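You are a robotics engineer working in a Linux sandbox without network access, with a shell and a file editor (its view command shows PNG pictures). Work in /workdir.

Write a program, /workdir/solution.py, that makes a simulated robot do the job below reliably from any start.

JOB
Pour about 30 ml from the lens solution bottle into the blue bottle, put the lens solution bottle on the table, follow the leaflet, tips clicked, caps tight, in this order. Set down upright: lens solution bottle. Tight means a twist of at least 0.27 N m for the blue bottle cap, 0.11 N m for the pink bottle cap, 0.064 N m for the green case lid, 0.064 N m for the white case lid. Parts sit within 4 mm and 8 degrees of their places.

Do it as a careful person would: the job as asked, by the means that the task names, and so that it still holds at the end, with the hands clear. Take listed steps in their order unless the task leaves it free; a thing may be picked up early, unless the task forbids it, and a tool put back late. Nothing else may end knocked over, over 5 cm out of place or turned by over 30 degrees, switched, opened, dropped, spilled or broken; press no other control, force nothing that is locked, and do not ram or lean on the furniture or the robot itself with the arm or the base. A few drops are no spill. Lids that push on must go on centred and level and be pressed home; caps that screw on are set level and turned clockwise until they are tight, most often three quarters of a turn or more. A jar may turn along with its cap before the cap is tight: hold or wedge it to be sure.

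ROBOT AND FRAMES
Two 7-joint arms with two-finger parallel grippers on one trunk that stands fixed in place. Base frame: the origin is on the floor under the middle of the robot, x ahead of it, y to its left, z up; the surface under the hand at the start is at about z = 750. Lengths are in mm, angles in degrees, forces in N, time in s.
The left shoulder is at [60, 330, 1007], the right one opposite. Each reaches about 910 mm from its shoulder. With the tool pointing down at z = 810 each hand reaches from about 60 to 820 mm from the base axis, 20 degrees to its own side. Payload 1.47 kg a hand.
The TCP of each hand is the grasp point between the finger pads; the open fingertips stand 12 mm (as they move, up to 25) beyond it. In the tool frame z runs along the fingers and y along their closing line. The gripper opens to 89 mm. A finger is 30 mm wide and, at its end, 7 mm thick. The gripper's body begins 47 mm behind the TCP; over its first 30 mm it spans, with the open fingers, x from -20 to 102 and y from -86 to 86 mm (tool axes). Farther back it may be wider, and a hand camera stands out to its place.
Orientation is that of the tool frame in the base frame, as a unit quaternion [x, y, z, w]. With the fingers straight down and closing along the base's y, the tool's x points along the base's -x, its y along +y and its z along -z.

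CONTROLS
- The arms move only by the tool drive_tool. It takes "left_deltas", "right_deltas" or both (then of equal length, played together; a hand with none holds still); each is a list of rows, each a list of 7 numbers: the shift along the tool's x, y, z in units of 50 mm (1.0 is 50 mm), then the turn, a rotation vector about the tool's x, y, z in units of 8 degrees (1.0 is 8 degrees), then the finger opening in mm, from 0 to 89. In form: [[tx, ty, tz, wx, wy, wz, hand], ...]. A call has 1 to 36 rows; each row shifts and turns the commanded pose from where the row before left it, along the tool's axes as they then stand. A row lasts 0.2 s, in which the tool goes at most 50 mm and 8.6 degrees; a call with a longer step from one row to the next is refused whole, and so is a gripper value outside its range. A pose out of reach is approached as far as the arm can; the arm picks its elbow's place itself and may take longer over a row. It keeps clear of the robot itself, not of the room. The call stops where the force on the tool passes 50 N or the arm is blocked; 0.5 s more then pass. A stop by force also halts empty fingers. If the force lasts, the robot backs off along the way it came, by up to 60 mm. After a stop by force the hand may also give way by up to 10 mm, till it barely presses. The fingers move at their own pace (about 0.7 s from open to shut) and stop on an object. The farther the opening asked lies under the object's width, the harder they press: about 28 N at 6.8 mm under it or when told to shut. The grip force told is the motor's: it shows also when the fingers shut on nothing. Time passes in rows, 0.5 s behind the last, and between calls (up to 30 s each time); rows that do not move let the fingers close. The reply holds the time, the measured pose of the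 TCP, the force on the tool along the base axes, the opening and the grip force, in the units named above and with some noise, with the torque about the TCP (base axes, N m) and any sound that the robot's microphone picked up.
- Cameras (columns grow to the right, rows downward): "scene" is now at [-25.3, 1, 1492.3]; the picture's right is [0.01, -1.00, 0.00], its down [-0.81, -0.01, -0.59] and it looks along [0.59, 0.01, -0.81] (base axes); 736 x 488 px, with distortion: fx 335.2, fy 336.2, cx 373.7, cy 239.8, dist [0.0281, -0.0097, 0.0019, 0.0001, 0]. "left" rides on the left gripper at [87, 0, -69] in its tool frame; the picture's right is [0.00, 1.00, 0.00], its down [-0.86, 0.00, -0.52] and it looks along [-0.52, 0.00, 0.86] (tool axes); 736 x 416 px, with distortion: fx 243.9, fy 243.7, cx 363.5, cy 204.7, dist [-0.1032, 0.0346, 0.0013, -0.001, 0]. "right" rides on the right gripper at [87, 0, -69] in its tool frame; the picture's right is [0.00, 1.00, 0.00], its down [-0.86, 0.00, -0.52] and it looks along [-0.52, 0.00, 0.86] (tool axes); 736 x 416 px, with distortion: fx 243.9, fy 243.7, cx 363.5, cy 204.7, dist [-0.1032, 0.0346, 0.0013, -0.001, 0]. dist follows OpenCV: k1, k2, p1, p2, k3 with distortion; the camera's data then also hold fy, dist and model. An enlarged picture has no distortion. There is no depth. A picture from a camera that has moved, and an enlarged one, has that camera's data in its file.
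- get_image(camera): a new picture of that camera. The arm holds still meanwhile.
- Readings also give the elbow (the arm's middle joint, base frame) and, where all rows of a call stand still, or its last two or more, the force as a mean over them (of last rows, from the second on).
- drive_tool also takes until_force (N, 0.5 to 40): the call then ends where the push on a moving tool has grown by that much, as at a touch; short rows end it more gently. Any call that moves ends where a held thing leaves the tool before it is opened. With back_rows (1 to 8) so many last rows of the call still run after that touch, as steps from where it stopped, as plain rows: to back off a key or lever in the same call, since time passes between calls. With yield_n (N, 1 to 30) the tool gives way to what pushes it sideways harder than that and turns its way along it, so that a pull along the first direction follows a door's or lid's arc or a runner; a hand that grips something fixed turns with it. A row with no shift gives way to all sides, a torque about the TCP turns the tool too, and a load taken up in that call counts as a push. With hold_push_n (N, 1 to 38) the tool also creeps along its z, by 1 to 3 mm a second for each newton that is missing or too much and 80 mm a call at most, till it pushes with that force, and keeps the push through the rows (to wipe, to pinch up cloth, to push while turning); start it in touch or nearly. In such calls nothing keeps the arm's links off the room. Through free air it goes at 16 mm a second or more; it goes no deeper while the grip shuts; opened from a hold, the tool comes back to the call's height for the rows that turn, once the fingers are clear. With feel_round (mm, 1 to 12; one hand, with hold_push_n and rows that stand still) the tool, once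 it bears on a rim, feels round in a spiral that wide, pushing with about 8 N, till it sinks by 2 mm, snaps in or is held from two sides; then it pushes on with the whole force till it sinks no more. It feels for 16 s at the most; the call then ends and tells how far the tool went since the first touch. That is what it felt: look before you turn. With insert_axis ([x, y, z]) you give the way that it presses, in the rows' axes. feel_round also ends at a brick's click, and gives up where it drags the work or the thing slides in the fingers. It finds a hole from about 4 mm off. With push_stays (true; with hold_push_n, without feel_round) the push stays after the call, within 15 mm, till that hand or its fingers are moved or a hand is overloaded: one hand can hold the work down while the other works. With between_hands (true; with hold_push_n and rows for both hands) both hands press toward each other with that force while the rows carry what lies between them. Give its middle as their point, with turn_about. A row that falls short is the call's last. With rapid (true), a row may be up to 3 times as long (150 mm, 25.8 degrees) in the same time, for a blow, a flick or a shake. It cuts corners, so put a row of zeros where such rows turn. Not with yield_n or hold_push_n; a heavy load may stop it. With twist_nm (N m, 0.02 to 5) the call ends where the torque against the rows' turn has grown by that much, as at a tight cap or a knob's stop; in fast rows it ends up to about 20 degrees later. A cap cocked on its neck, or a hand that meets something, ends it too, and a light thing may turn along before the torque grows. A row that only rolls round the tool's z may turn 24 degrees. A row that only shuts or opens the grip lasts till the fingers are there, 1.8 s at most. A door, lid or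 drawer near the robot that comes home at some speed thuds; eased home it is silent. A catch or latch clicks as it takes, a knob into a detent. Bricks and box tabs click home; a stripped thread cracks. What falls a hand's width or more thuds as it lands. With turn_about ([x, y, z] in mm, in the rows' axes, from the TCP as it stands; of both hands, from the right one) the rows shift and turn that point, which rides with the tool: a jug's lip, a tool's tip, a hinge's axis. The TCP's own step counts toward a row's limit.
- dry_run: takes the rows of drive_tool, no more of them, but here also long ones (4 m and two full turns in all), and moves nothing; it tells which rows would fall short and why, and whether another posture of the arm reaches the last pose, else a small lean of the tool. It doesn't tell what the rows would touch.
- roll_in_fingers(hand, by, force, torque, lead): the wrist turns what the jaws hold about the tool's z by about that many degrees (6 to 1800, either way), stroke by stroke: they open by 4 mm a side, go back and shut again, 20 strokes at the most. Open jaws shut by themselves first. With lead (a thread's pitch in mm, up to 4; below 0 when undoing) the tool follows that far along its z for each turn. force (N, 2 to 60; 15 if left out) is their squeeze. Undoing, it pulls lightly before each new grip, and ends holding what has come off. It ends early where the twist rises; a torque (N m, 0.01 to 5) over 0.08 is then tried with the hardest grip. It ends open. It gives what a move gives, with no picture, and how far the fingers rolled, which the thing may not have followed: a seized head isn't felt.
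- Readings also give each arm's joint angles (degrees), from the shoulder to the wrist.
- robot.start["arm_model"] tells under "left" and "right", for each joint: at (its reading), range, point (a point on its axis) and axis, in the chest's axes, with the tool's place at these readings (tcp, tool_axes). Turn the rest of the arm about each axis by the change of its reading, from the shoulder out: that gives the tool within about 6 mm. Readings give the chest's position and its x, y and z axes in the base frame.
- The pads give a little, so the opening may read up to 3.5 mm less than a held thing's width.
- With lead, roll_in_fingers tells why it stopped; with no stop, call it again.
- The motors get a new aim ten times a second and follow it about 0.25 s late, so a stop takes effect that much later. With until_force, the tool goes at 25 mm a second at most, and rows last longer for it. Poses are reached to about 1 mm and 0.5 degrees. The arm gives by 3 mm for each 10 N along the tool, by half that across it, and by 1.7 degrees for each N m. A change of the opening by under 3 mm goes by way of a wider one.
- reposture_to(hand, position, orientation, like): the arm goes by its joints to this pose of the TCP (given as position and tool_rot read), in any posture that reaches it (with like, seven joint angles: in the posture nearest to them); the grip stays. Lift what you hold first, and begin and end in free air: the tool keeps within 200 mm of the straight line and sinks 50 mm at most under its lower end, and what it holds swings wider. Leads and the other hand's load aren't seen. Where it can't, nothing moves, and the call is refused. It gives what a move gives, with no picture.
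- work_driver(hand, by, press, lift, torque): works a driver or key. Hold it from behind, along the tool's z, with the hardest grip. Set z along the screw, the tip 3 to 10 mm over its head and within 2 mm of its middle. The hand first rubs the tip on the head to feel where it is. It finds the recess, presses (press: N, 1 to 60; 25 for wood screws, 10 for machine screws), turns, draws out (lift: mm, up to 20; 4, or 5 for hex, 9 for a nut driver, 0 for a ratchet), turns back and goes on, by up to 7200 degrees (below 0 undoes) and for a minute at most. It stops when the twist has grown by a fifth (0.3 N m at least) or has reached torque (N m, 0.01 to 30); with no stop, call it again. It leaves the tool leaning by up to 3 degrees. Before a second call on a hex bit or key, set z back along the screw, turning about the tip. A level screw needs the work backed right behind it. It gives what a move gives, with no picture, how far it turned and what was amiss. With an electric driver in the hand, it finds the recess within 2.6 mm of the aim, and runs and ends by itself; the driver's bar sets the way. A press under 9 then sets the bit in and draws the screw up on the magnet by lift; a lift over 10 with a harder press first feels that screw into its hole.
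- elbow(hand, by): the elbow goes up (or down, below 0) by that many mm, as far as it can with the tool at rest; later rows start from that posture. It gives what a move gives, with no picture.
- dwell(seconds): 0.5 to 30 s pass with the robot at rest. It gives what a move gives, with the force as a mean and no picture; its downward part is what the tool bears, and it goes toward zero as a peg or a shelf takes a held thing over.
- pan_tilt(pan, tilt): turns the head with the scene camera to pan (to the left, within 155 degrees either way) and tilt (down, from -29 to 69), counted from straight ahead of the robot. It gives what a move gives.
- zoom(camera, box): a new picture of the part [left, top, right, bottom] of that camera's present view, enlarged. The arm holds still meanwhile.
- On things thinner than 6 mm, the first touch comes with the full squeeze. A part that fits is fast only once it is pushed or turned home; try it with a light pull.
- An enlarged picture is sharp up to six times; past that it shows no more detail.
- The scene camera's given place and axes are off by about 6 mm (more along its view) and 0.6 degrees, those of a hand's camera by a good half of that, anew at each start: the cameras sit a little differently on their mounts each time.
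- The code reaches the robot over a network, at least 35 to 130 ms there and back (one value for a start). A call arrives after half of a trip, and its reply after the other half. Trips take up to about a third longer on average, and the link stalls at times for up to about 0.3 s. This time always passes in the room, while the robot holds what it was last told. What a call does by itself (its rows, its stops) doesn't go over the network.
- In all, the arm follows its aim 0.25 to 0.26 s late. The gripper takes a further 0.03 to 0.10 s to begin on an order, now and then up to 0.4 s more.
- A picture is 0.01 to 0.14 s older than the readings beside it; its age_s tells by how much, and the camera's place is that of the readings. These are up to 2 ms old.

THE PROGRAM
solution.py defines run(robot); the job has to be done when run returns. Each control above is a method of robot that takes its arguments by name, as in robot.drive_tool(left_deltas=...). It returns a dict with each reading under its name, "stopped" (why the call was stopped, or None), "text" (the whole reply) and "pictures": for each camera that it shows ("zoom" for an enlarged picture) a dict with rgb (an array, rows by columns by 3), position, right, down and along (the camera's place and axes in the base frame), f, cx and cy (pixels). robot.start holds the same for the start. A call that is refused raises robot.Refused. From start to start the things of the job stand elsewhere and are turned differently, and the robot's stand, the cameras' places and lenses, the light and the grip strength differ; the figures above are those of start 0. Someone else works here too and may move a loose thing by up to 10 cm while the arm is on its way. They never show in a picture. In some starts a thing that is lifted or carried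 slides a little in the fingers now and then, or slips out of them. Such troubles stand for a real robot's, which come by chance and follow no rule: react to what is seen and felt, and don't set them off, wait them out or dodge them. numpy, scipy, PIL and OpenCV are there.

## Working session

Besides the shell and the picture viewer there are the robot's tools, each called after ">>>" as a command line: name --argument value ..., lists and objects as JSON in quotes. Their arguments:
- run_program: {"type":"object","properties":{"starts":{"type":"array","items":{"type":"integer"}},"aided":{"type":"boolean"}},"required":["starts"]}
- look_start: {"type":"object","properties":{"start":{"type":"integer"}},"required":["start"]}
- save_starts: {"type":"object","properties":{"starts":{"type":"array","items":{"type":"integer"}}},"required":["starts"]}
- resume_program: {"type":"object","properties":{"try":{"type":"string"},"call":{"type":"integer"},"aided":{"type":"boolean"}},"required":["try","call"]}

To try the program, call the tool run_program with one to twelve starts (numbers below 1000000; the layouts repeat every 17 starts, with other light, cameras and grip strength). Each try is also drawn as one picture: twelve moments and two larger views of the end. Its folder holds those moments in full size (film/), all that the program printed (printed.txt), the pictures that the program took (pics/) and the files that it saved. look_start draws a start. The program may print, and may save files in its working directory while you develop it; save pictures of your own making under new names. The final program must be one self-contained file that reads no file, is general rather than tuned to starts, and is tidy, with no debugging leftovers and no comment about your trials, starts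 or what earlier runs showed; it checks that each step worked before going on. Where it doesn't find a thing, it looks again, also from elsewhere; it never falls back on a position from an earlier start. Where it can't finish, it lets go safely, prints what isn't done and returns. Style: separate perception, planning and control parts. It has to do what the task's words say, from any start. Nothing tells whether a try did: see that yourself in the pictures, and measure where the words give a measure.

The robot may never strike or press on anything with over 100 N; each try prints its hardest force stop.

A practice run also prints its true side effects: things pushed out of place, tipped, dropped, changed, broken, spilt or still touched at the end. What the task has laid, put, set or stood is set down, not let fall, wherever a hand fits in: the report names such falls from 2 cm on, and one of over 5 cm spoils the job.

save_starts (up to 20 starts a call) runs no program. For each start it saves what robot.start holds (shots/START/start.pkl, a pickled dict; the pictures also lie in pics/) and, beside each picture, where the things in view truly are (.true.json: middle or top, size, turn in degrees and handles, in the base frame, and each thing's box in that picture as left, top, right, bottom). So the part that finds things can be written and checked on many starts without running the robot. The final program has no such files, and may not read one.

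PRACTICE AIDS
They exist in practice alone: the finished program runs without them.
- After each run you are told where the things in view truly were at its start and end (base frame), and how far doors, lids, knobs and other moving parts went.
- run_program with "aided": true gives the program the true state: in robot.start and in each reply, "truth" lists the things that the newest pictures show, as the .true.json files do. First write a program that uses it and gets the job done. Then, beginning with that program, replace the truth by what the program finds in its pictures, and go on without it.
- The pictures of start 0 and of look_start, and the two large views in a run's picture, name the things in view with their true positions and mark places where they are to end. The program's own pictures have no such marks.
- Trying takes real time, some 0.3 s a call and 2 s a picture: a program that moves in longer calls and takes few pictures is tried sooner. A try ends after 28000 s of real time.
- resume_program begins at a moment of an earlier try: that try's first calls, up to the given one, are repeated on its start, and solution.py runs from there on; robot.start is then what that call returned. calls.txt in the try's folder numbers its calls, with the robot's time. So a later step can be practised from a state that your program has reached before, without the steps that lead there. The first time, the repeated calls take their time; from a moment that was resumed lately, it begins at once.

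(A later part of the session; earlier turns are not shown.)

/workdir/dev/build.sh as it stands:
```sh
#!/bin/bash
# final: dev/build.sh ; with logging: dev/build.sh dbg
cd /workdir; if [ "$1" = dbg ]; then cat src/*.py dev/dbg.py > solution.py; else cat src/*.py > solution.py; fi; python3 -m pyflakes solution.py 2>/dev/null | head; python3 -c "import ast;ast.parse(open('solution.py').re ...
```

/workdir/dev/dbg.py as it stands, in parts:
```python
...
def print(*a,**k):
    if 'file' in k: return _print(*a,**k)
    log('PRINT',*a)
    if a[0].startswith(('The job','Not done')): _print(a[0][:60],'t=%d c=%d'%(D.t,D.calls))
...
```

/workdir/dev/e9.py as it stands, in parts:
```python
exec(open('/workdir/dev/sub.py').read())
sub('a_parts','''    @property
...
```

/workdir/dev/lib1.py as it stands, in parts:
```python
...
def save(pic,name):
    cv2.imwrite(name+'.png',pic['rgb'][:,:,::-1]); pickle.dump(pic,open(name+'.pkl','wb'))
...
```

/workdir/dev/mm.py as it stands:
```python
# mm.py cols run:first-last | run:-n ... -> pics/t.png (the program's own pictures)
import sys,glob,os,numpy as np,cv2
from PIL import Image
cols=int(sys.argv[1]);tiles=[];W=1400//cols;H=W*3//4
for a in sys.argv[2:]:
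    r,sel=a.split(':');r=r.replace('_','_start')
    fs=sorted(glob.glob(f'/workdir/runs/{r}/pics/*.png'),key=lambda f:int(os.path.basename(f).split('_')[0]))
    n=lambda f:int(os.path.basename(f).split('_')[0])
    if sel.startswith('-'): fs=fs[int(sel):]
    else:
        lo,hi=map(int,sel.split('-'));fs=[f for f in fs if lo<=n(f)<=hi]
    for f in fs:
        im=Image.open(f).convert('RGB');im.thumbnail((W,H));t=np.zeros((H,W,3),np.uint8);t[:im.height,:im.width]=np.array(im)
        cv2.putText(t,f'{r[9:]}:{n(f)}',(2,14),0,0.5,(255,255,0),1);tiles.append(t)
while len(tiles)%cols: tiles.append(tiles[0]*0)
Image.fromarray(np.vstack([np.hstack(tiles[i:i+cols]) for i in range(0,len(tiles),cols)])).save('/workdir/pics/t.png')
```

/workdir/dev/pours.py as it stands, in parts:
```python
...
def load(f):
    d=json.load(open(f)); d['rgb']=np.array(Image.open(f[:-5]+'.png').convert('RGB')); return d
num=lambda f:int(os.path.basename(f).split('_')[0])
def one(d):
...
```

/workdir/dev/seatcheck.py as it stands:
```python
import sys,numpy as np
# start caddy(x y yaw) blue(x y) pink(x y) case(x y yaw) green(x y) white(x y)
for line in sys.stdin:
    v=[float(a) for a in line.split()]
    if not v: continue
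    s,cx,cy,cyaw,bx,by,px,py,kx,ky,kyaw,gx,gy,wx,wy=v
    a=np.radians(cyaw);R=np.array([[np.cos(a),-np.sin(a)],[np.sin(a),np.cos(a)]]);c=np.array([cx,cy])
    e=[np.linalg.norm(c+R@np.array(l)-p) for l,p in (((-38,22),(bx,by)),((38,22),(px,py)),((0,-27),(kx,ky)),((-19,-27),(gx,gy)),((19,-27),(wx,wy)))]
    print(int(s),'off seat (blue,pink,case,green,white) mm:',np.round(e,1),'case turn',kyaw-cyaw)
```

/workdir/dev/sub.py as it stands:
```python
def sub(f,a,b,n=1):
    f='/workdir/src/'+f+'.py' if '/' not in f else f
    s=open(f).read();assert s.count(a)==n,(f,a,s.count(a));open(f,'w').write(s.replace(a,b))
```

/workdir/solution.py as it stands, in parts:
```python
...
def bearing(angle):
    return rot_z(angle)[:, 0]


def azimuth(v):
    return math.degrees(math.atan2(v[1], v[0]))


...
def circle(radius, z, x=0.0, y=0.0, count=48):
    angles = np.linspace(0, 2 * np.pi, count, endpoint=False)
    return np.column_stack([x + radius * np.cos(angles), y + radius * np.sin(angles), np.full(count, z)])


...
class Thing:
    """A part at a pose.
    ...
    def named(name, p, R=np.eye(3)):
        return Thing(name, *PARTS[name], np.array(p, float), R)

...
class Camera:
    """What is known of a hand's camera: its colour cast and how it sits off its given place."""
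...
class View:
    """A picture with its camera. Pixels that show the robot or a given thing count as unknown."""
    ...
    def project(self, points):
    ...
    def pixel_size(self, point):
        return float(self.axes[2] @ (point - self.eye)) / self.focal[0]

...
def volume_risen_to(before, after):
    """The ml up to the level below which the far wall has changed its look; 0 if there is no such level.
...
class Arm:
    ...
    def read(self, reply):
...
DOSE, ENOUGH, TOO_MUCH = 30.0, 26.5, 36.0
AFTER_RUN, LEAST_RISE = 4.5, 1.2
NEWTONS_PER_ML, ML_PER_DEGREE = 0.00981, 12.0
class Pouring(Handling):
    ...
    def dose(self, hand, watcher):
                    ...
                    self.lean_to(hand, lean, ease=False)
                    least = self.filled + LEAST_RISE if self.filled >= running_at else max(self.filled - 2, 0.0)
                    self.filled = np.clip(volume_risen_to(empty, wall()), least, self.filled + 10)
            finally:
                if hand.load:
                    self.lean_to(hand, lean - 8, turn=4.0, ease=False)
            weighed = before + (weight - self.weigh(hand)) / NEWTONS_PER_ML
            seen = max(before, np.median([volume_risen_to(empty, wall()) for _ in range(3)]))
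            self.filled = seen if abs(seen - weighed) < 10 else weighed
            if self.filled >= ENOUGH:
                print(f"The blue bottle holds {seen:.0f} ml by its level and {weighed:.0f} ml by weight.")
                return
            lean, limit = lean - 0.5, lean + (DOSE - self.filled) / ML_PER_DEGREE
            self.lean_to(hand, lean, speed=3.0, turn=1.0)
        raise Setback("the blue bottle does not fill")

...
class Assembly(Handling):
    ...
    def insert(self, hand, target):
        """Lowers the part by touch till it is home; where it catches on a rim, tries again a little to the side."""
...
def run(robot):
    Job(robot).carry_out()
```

```bash
cd /workdir; python3 dev/seatcheck.py <<'E'
200 360 -129 -180 398 -151 323 -151 361 -102 -181 380 -102 342 -101
201 353 -123 -91 376 -86 374 -162 326 -123 -93 327 -104 325 -142
202 381 -66 -16 350 -34 424 -55 374 -92 -18 356 -86 392 -98
203 284 -45 -90 306 -6 306 -82 257 -45 -92 258 -26 256 -64
204 524 -48 155 550 -84 480 -52 535 -24 154 552 -32 518 -15
205 386 -191 44 343 -202 397 -148 404 -210 42 390 -223 418 -197
206 386 -11 95 368 -52 360 24 413 -9 94 414 -28 411 10
207 549 -150 90 527 -188 526 -111 576 -149 89 575 -168 576 -130
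208 542 -29 -93 566 8 562 -69 516 -28 -95 517 -9 514 -47
209 463 -79 82 436 -113 446 -38 490 -83 81 487 -102 493 -65
210 316 -63 -117 353 -39 317 -107 291 -51 -118 300 -35 282 -68
211 369 -165 21 325 -158 397 -131 378 -191 19 360 -197 396 -184
E
grep -n "dwell" runs/052_start209/calls.txt | grep -n "10" | head -30; cat dev/pours.py; cat dev/lv.py | head -40
```

```text
200 off seat (blue,pink,case,green,white) mm: [0.  1.  1.  1.  1.4] case turn -1.0
201 off seat (blue,pink,case,green,white) mm: [0.7 0.7 0.5 0.8 0.8] case turn -2.0
202 off seat (blue,pink,case,green,white) mm: [0.7 0.5 0.4 1.  0.8] case turn -2.0
203 off seat (blue,pink,case,green,white) mm: [1. 1. 0. 1. 1.] case turn -2.0
204 off seat (blue,pink,case,green,white) mm: [0.9 0.3 0.6 0.8 0.5] case turn -1.0
205 off seat (blue,pink,case,green,white) mm: [0.6 1.3 0.9 1.3 0.5] case turn -2.0
206 off seat (blue,pink,case,green,white) mm: [1.4 1.2 0.4 0.7 0.4] case turn -1.0
207 off seat (blue,pink,case,green,white) mm: [0.  1.4 1.  1.4 1. ] case turn -1.0
208 off seat (blue,pink,case,green,white) mm: [0.2 0.9 1.  1.  0.4] case turn -2.0
209 off seat (blue,pink,case,green,white) mm: [0.6 0.6 0.4 0.4 1.2] case turn -1.0
210 off seat (blue,pink,case,green,white) mm: [0.2 1.4 1.  1.3 1.4] case turn -1.0
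211 off seat (blue,pink,case,green,white) mm: [0.6 0.4 1.  0.9 0.7] case turn -2.0
1:6:6 10.4 s dwell
11:64:64 103.5 s dwell
17:106:106 165.8 s dwell
57:382:382 610.9 s dwell
72:683:683 1019.4 s dwell
73:698:698 1046.3 s dwell
74:702:702 1050.7 s dwell
75:707:707 1055.0 s dwell
76:713:713 1061.9 s dwell
77:724:724 1075.1 s dwell
78:734:734 1094.1 s dwell
79:738:738 1098.3 s dwell
106:1001:1001 1435.8 s dwell
107:1011:1011 1444.6 s dwell
108:1019:1019 1451.6 s dwell
109:1030:1030 1460.9 s dwell
110:1043:1043 1474.1 s dwell
111:1053:1053 1489.6 s dwell
# collects every pour's far-wall series -> dev/pours.pk
import sys,glob,json,os,pickle
sys.path.insert(0,'/workdir')
import numpy as np
from PIL import Image
from multiprocessing import Pool
import importlib.util
spec=importlib.util.spec_from_file_location('S','/workdir/dev/clean_048.py');S=importlib.util.module_from_spec(spec);sys.modules['S']=S;spec.loader.exec_module(S)
def load(f):
    d=json.load(open(f)); d['rgb']=np.array(Image.open(f[:-5]+'.png').convert('RGB')); return d
num=lambda f:int(os.path.basename(f).split('_')[0])
def one(d):
    fs=sorted([f for f in glob.glob(d+'/pics/*.json') if 'true' not in f],key=num)
    z=[(f,json.load(open(f))) for f in fs if 'zoom' in f]
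    groups=[];
    for f,j in z:
        if groups and np.linalg.norm(np.array(j['position'])-groups[-1][-1][1]['position'])<1 and np.linalg.norm(np.array(j['along'])-groups[-1][-1][1]['along'])<0.003: groups[-1].append((f,j))
        else: groups.append([(f,j)])
    g=max(groups,key=len,default=[])
    if len(g)<12: return None
    side='right'
    sv=[S.View(load(f),S.Camera()) for f in fs if side in f and num(f)>0][:3]
    cam=S.Camera();cam.board_colour=S.board_colour(sv)
    views=[S.View(load(f),cam) for f,_ in g]
    v=views[0];ray=v.axes[2]+v.axes[0]*(v.rgb.shape[1]/2-v.centre[0])/v.focal[0]+v.axes[1]*(v.rgb.shape[0]/2-v.centre[1])/v.focal[1]
    p=v.eye+ray*(803-v.eye[2])/ray[2]
    b=S.locate(S.Thing.named('blue bottle',[p[0],p[1],758]),[v],20)
    return dict(run=d.split('/')[-1],files=[f for f,_ in g],colour=cam.board_colour,p=b.p,match=b.match,walls=np.array([S.far_wall(v,b) for v in views]))
if __name__=='__main__':
    ds=sorted(glob.glob('/workdir/runs/04[25789]_*')+glob.glob('/workdir/runs/05*'))
    R=[r for r in Pool(6).map(one,ds) if r];pickle.dump(R,open('/workdir/dev/pours.pk','wb'));print(len(ds),len(R),[round(r['match'],2) for r in R])
import sys,pickle,os,warnings;sys.path.insert(0,'/workdir');import numpy as np,solution as S,cv2
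warnings.simplefilter('ignore')
R=pickle.load(open('/workdir/dev/pours.pk','rb'))
for r in R:
    n=[int(os.path.basename(f).split('_')[0]) for f in r['files']];g=np.diff(n)
    k=next(i for i in range(len(g)) if all(g[i:i+4]<=3));r['W']=r['walls'][k:];r['n']=n[k:]
    r['stop']=next(i for i in range(4,len(r['n'])-1) if r['n'][i+1]-r['n'][i]>5)
ml=lambda z:np.pi*16.8**2*(z-1.7)/1000
```

```bash
cd /workdir && awk '{t=$2; if (NR>1 && t-p>8) print NR, $0, t-p; p=t}' runs/052_start209/calls.txt | head -50; sed -n 150,260p runs/052_start209/calls.txt | awk '{printf "%s:%s ", $1,$4}'
```

```text
39 39 67.6 s dry_run 8.4
138 138 216.8 s dwell 10.5
139 139 227.4 s dwell 10.6
140 140 237.9 s dwell 10.5
141 141 248.5 s dwell 10.6
142 142 259.1 s dwell 10.6
143 143 269.6 s dwell 10.5
211 211 311.5 s dwell 10.6
212 212 322.0 s dwell 10.5
213 213 332.6 s dwell 10.6
214 214 343.1 s dwell 10.5
215 215 353.7 s dwell 10.6
216 216 364.3 s dwell 10.6
782 782 1172.8 s dry_run 9
150:drive_tool 151:zoom 152:drive_tool 153:zoom 154:drive_tool 155:zoom 156:drive_tool 157:zoom 158:drive_tool 159:zoom 160:drive_tool 161:zoom 162:drive_tool 163:zoom 164:drive_tool 165:zoom 166:drive_tool 167:zoom 168:drive_tool 169:zoom 170:drive_tool 171:zoom 172:drive_tool 173:zoom 174:drive_tool 175:zoom 176:drive_tool 177:zoom 178:drive_tool 179:zoom 180:drive_tool 181:zoom 182:drive_tool 183:zoom 184:drive_tool 185:zoom 186:drive_tool 187:zoom 188:drive_tool 189:zoom 190:drive_tool 191:zoom 192:drive_tool 193:zoom 194:drive_tool 195:zoom 196:drive_tool 197:zoom 198:drive_tool 199:zoom 200:drive_tool 201:zoom 202:drive_tool 203:zoom 204:drive_tool 205:zoom 206:drive_tool 207:zoom 208:drive_tool 209:zoom 210:drive_tool 211:dwell 212:dwell 213:dwell 214:dwell 215:dwell 216:dwell 217:zoom 218:zoom 219:zoom 220:drive_tool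 221:drive_tool 222:dry_run 223:drive_tool 224:dwell 225:get_image 226:dry_run 227:dry_run 228:drive_tool 229:drive_tool 230:drive_tool 231:drive_tool 232:drive_tool 233:dwell 234:zoom 235:dry_run 236:drive_tool 237:reposture_to 238:dry_run 239:dry_run 240:dry_run 241:drive_tool 242:dwell 243:zoom 244:drive_tool 245:drive_tool 246:dwell 247:zoom 248:drive_tool 249:drive_tool 250:dwell 251:zoom 252:drive_tool 253:dry_run 254:dry_run 255:drive_tool 256:dwell 257:zoom 258:zoom 259:drive_tool 260:drive_tool 
```

```bash
cd /workdir && python3 dev/mm.py 7 052_209:183-260 && ls runs/052_start209/pics | grep png | sort -n | sed -n 40,75p | tr '\n' ' '
```

```text
200_zoom.png 202_zoom.png 204_zoom.png 206_zoom.png 208_zoom.png 210_zoom.png 213_zoom.png 215_zoom.png 217_zoom.png 219_zoom.png 221_zoom.png 223_zoom.png 225_zoom.png 227_zoom.png 229_zoom.png 231_zoom.png 233_zoom.png 235_zoom.png 237_zoom.png 239_zoom.png 250_zoom.png 251_zoom.png 252_zoom.png 259_left.png 269_zoom.png 279_zoom.png 283_zoom.png 287_zoom.png 293_zoom.png 294_zoom.png 306_zoom.png 316_zoom.png 320_zoom.png 323_zoom.png 329_zoom.png 330_zoom.png 
```

View /workdir/pics/t.png

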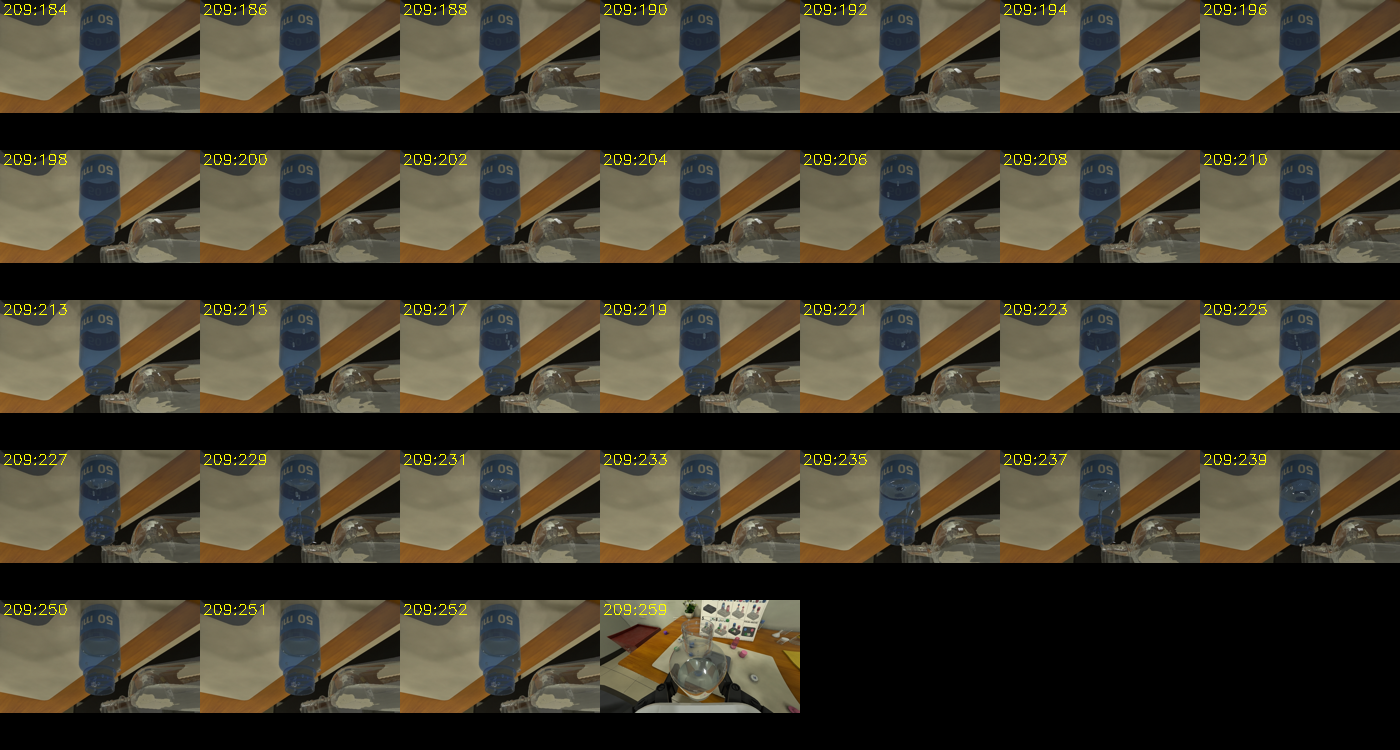

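```bash
cd /workdir && cat > dev/rings.py <<'E'
# rings.py run... -> pics/t.png: the empty and the filled blue bottle with ml marks
import sys,glob,json,os,warnings;warnings.simplefilter('ignore')
sys.path.insert(0,'/workdir');sys.path.insert(0,'/workdir/dev')
import numpy as np,cv2
from PIL import Image
import pours as P
import solution as S
rows=[]
for a in sys.argv[1:]:
    r=P.one('/workdir/runs/'+a.replace('_','_start'))
    cam=S.Camera();cam.board_colour=r['colour']
    b=S.Thing.named('blue bottle',r['p']);tiles=[]
    n=[P.num(f) for f in r['files']];g=np.diff(n);k=next(i for i in range(len(g)) if all(g[i:i+4]<=3))
    print(a,[round(S.volume_risen_to(r['walls'][k],w)) for w in r['walls'][k:]])
    for f in (r['files'][k],r['files'][-1]):
        d=P.load(f);v=S.View(d,cam);im=np.clip(d['rgb']*1.8,0,255).astype(np.uint8).copy()
        c=v.project(b.p+38*S.UP);h=int(42/v.pixel_size(b.p+38*S.UP));w=int(h*0.62);sc=560/(2*h)
        M=np.array([[-sc,0,sc*(c[0]+w)],[0,-sc,sc*(c[1]+h)]]) if v.project(b.p)[1]<c[1] else np.array([[sc,0,-sc*(c[0]-w)],[0,sc,-sc*(c[1]-h)]])
        t=cv2.warpAffine(im,M,(346,560),flags=cv2.INTER_CUBIC)
        away=S.azimuth(b.p-v.eye)
        for ml in (20,30,40,50):
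            z=1.7+ml*1000/np.pi/16.8**2
            for an in (-30,0,30,-90,90,180):
                q=M@np.append(v.project(b.p+16.8*S.bearing(away+an)+z*S.UP),1)
                if an in(-30,0,30): cv2.circle(t,tuple(int(x) for x in q),2,(255,255,0) if ml!=30 else (255,0,0),-1)
                if an==30: cv2.putText(t,str(ml),(int(q[0])-28,int(q[1])+5),0,0.45,(255,255,0),1)
        cv2.putText(t,a,(2,14),0,0.5,(255,255,0),1);tiles.append(t)
    rows+=tiles
while len(rows)%4: rows.append(rows[0]*0)
Image.fromarray(np.vstack([np.hstack(rows[i:i+4]) for i in range(0,len(rows),4)])).save('/workdir/pics/t.png')
E
python3 dev/rings.py 052_209 050_678901 052_206 052_211
```

```text
052_209 [0, 0, 0, 0, 0, 0, 0, 0, 0, 0, 0, 0, 0, 0, 0, 0, 0, 0, 0, 0, 0, 0, 0, 0, 7, 12, 13, 17, 20, 23, 25, 27, 31, 31, 31]
050_678901 [0, 0, 0, 0, 0, 0, 0, 0, 0, 0, 0, 0, 0, 0, 0, 0, 0, 0, 0, 0, 0, 0, 6, 6, 12, 14, 16, 17, 20, 22, 25, 27, 27, 29, 29, 33, 35, 36, 38, 41, 43, 44, 44, 44]
052_206 [0, 0, 0, 0, 0, 0, 0, 0, 0, 0, 0, 0, 0, 0, 0, 0, 0, 0, 0, 0, 0, 7, 8, 10, 13, 16, 17, 21, 24, 30, 30, 30, 30]
052_211 [0, 0, 0, 0, 0, 0, 0, 0, 0, 0, 0, 0, 0, 0, 0, 0, 0, 0, 0, 0, 0, 7, 8, 12, 14, 16, 24, 25, 27, 27, 27]
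```

View /workdir/pics/t.png

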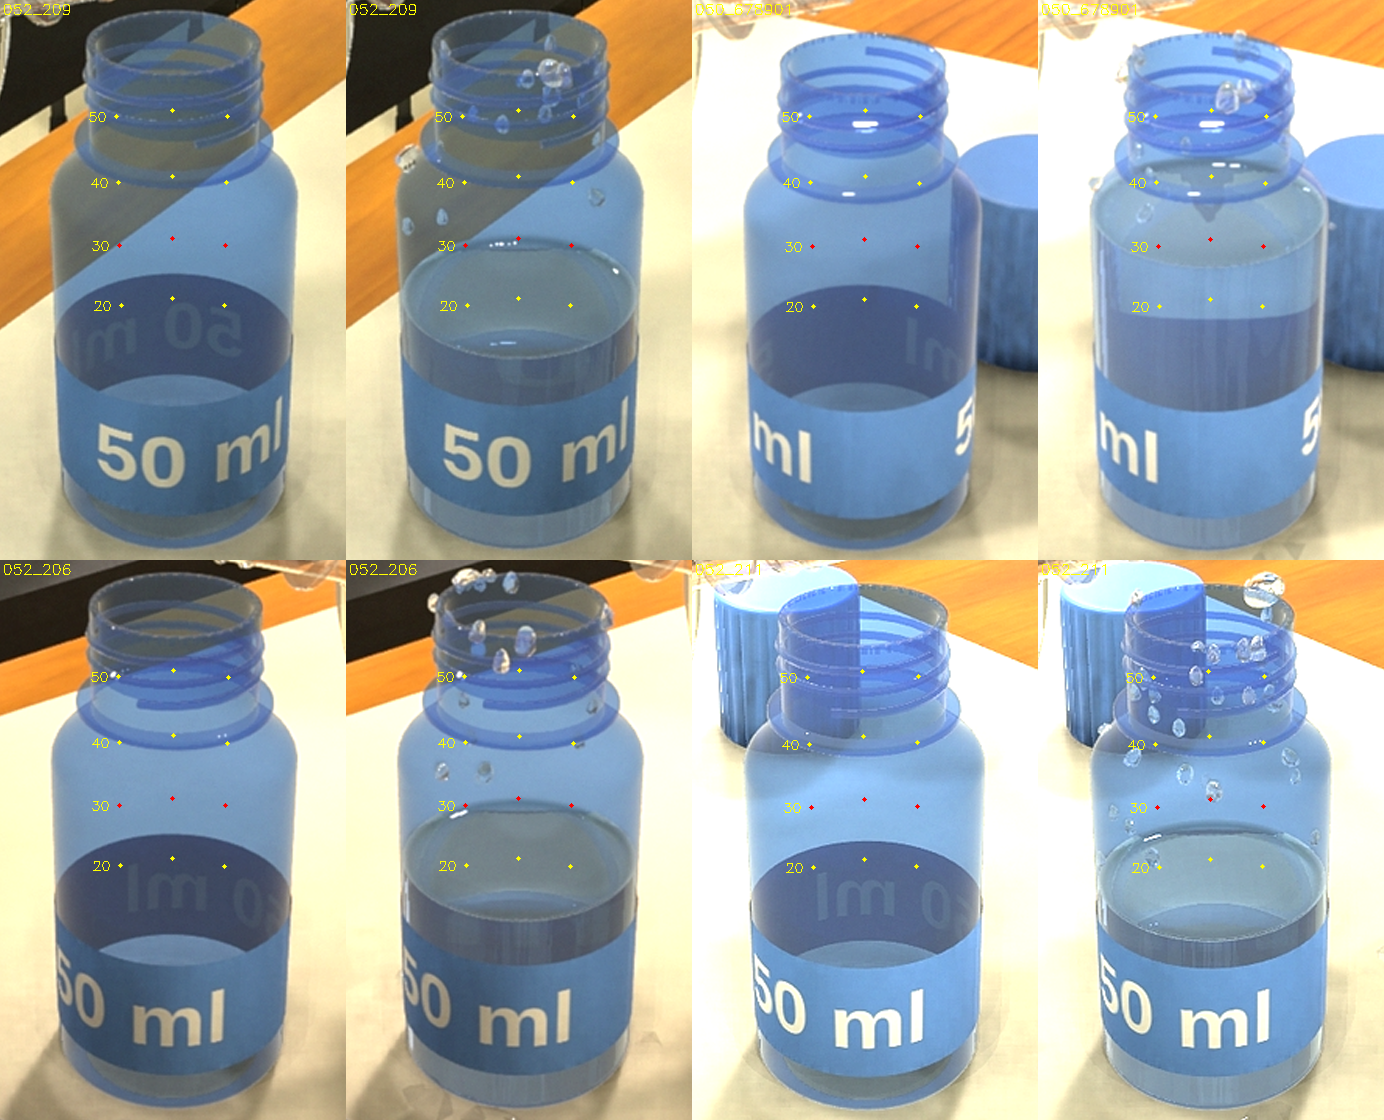

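```bash
cd /workdir && grep -h "by its level" runs/0[45]*/printed.txt | python3 -c "
import sys,re,numpy as np
v=np.array([[float(x) for x in re.findall(r'(\d+) ml',l)][:2] for l in sys.stdin if 'by weight' in l])
print(len(v));ok=v[:,0]<40
print('level',v[ok,0].mean(),v[ok,0].std(),np.unique(v[:,0],return_counts=True))
d=v[:,1]-v[:,0];print('weight-level',d.mean(),d.std(),np.sort(d))
"; grep -h "by its level" runs/052*/printed.txt | wc -l; grep -ih "weigh\|dose\|filled" runs/047_*/printed.txt | head -5; ls runs/047_start40 2>/dev/null | head; ls runs | grep 047
```

```text
48
level 29.27659574468085 1.065955323393647 (array([27., 28., 29., 30., 31., 32., 46.]), array([ 2,  9, 16, 15,  4,  1,  1]))
weight-level 0.020833333333333332 3.2881706117873843 [-7. -6. -5. -4. -4. -4. -3. -3. -3. -3. -3. -3. -2. -2. -2. -1. -1. -1.
 -1. -1. -1. -1.  0.  0.  0.  0.  0.  0.  1.  1.  1.  1.  1.  1.  2.  2.
  2.  3.  3.  3.  3.  4.  4.  4.  5.  5.  6. 10.]
12
calls.txt
film
film.png
log.txt
pics
printed.txt
solution.py
v001.pk
v002.pk
v003.pk
047_start34
047_start37
047_start40
047_start42
047_start43
047_start44
047_start45
047_start46
047_start47
047_start48
047_start49
047_start50
```

```bash
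cd /workdir && for s in 201 205 206; do echo == $s; awk '{printf "%s:%s ", $1,$4}' runs/052_start$s/calls.txt | tr ' ' '\n' | grep -n get_image | cut -d: -f2 | tr '\n' ' '; echo; ls runs/052_start$s/pics | grep -E "(left|right).png" | sort -n | tr '\n' ' '; echo; done; head -3 runs/052_start201/calls.txt
```

```text
== 201
7 12 17 26 31 36 163 167 171 180 278 1077 1082 1087 1096 1101 1106 
000_left.png 000_right.png 008_left.png 014_left.png 020_left.png 031_right.png 037_right.png 043_right.png 188_left.png 192_left.png 196_left.png 209_left.png 314_left.png 1135_left.png 1141_left.png 1146_left.png 1155_right.png 1160_right.png 1165_right.png 
== 205
7 12 17 26 31 36 134 138 142 151 228 454 459 464 473 478 483 
000_left.png 000_right.png 008_left.png 014_left.png 020_left.png 031_right.png 037_right.png 043_right.png 158_left.png 162_left.png 166_left.png 179_left.png 261_left.png 497_left.png 503_left.png 508_left.png 517_right.png 522_right.png 527_right.png 
== 206
7 12 17 25 30 35 130 136 141 146 150 191 195 199 208 285 
000_left.png 000_right.png 008_left.png 014_left.png 020_left.png 030_right.png 036_right.png 042_right.png 154_left.png 161_left.png 166_right.png 172_right.png 176_left.png 222_left.png 226_left.png 231_left.png 243_left.png 324_left.png 
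1 2.8 s reposture_to
2 5.8 s reposture_to
3 5.9 s dry_run
```

View /workdir/runs/052_start206/film.png

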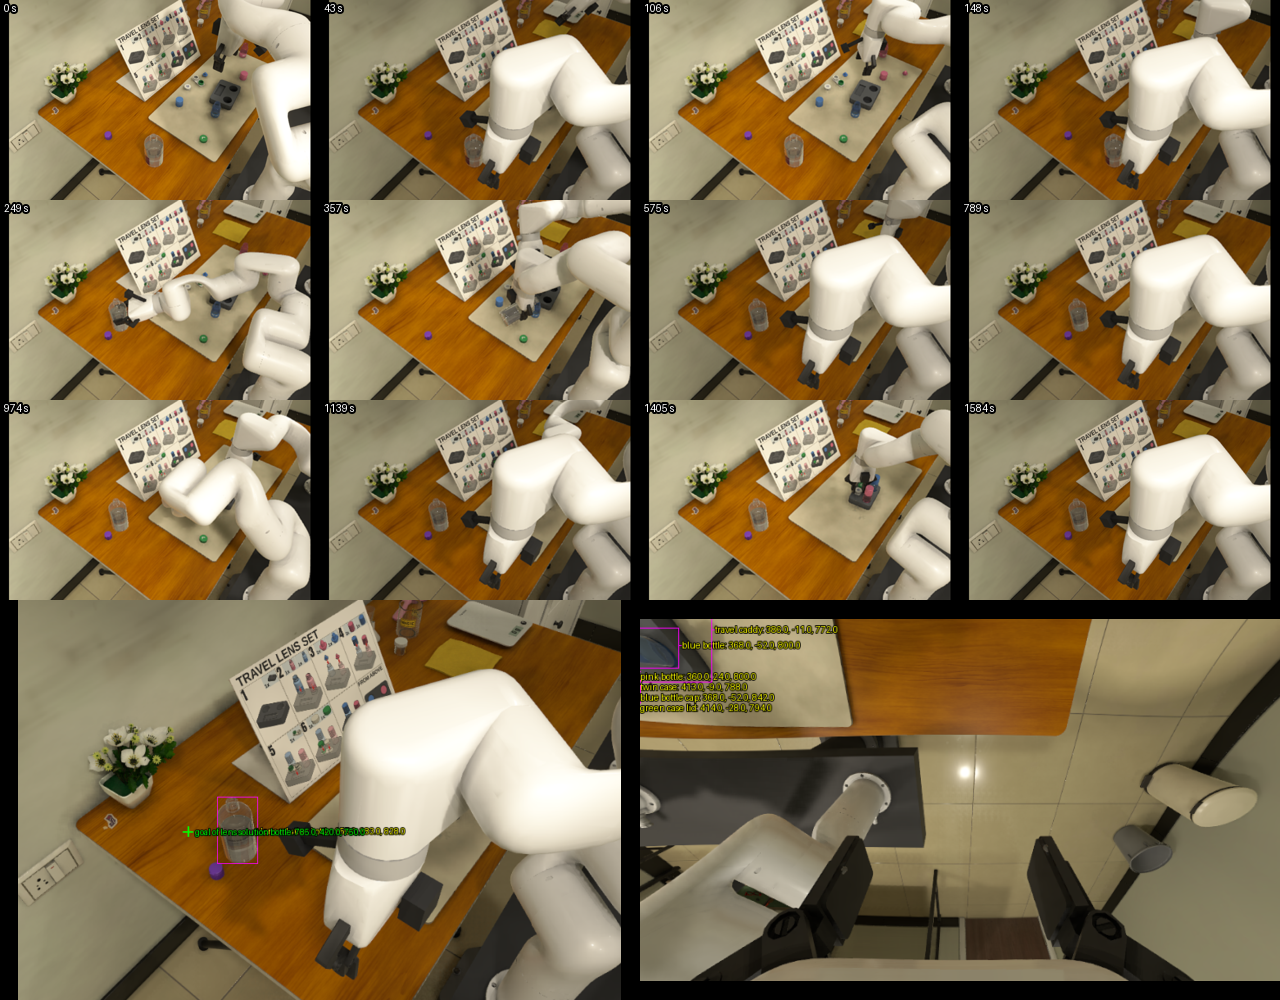

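```bash
cd /workdir && python3 dev/mm.py 6 052_206:100-155 052_205:470-497 052_201:1090-1135; sed -n 1040,1076p runs/052_start201/calls.txt | awk '{printf "%s:%s:%s ", $1,$2,$4}'
```

```text
1040:1458.7:drive_tool 1041:1459.4:drive_tool 1042:1460.1:drive_tool 1043:1460.9:drive_tool 1044:1461.6:drive_tool 1045:1463.1:drive_tool 1046:1464.1:dwell 1047:1464.2:zoom 1048:1465.5:drive_tool 1049:1466.3:drive_tool 1050:1467.0:drive_tool 1051:1469.5:drive_tool 1052:1470.4:drive_tool 1053:1472.3:drive_tool 1054:1473.4:dwell 1055:1473.4:zoom 1056:1473.5:dry_run 1057:1478.2:drive_tool 1058:1479.5:reposture_to 1059:1480.8:drive_tool 1060:1481.2:dry_run 1061:1481.5:dry_run 1062:1481.5:dry_run 1063:1487.5:drive_tool 1064:1488.5:dwell 1065:1488.5:zoom 1066:1489.9:drive_tool 1067:1492.2:drive_tool 1068:1493.2:drive_tool 1069:1494.9:drive_tool 1070:1495.0:dry_run 1071:1501.1:drive_tool 1072:1502.5:drive_tool 1073:1502.5:dry_run 1074:1502.6:dry_run 1075:1506.1:drive_tool 1076:1507.2:dwell 
```

View /workdir/pics/t.png

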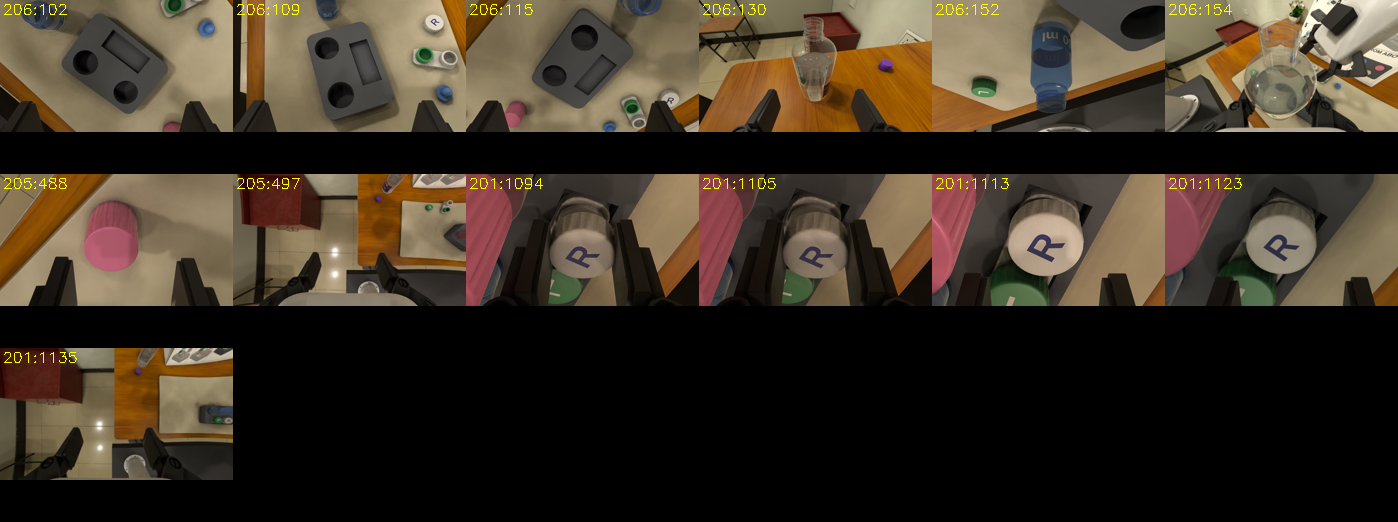

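```bash
cd /workdir && python3 - <<'E'
exec(open('/workdir/dev/sub.py').read())
sub('f_pouring','AFTER_RUN, LEAST_RISE = 4.5, 1.2','AFTER_RUN, LEAST_RISE, WEIGHING_DOUBT = 3.5, 1.2, 13.0')
sub('f_pouring','abs(seen - weighed) < 10 else','abs(seen - weighed) < WEIGHING_DOUBT else')
E
bash dev/build.sh; md5sum solution.py; cp solution.py dev/clean_053.py; diff dev/clean_052.py solution.py
python3 -c "print([(s,s%17) for s in (212,213,214,215,216,1003,20021,300033,410004,520011,630010,999999)])"
```

```text
5da3b2eb6f1c11843b1eb60a2d95ca39  solution.py
1989c1989
< AFTER_RUN, LEAST_RISE = 4.5, 1.2
---
> AFTER_RUN, LEAST_RISE, WEIGHING_DOUBT = 3.5, 1.2, 13.0
2072c2072
<             self.filled = seen if abs(seen - weighed) < 10 else weighed
---
>             self.filled = seen if abs(seen - weighed) < WEIGHING_DOUBT else weighed
[(212, 8), (213, 9), (214, 10), (215, 11), (216, 12), (1003, 0), (20021, 12), (300033, 0), (410004, 15), (520011, 15), (630010, 7), (999999, 8)]
```

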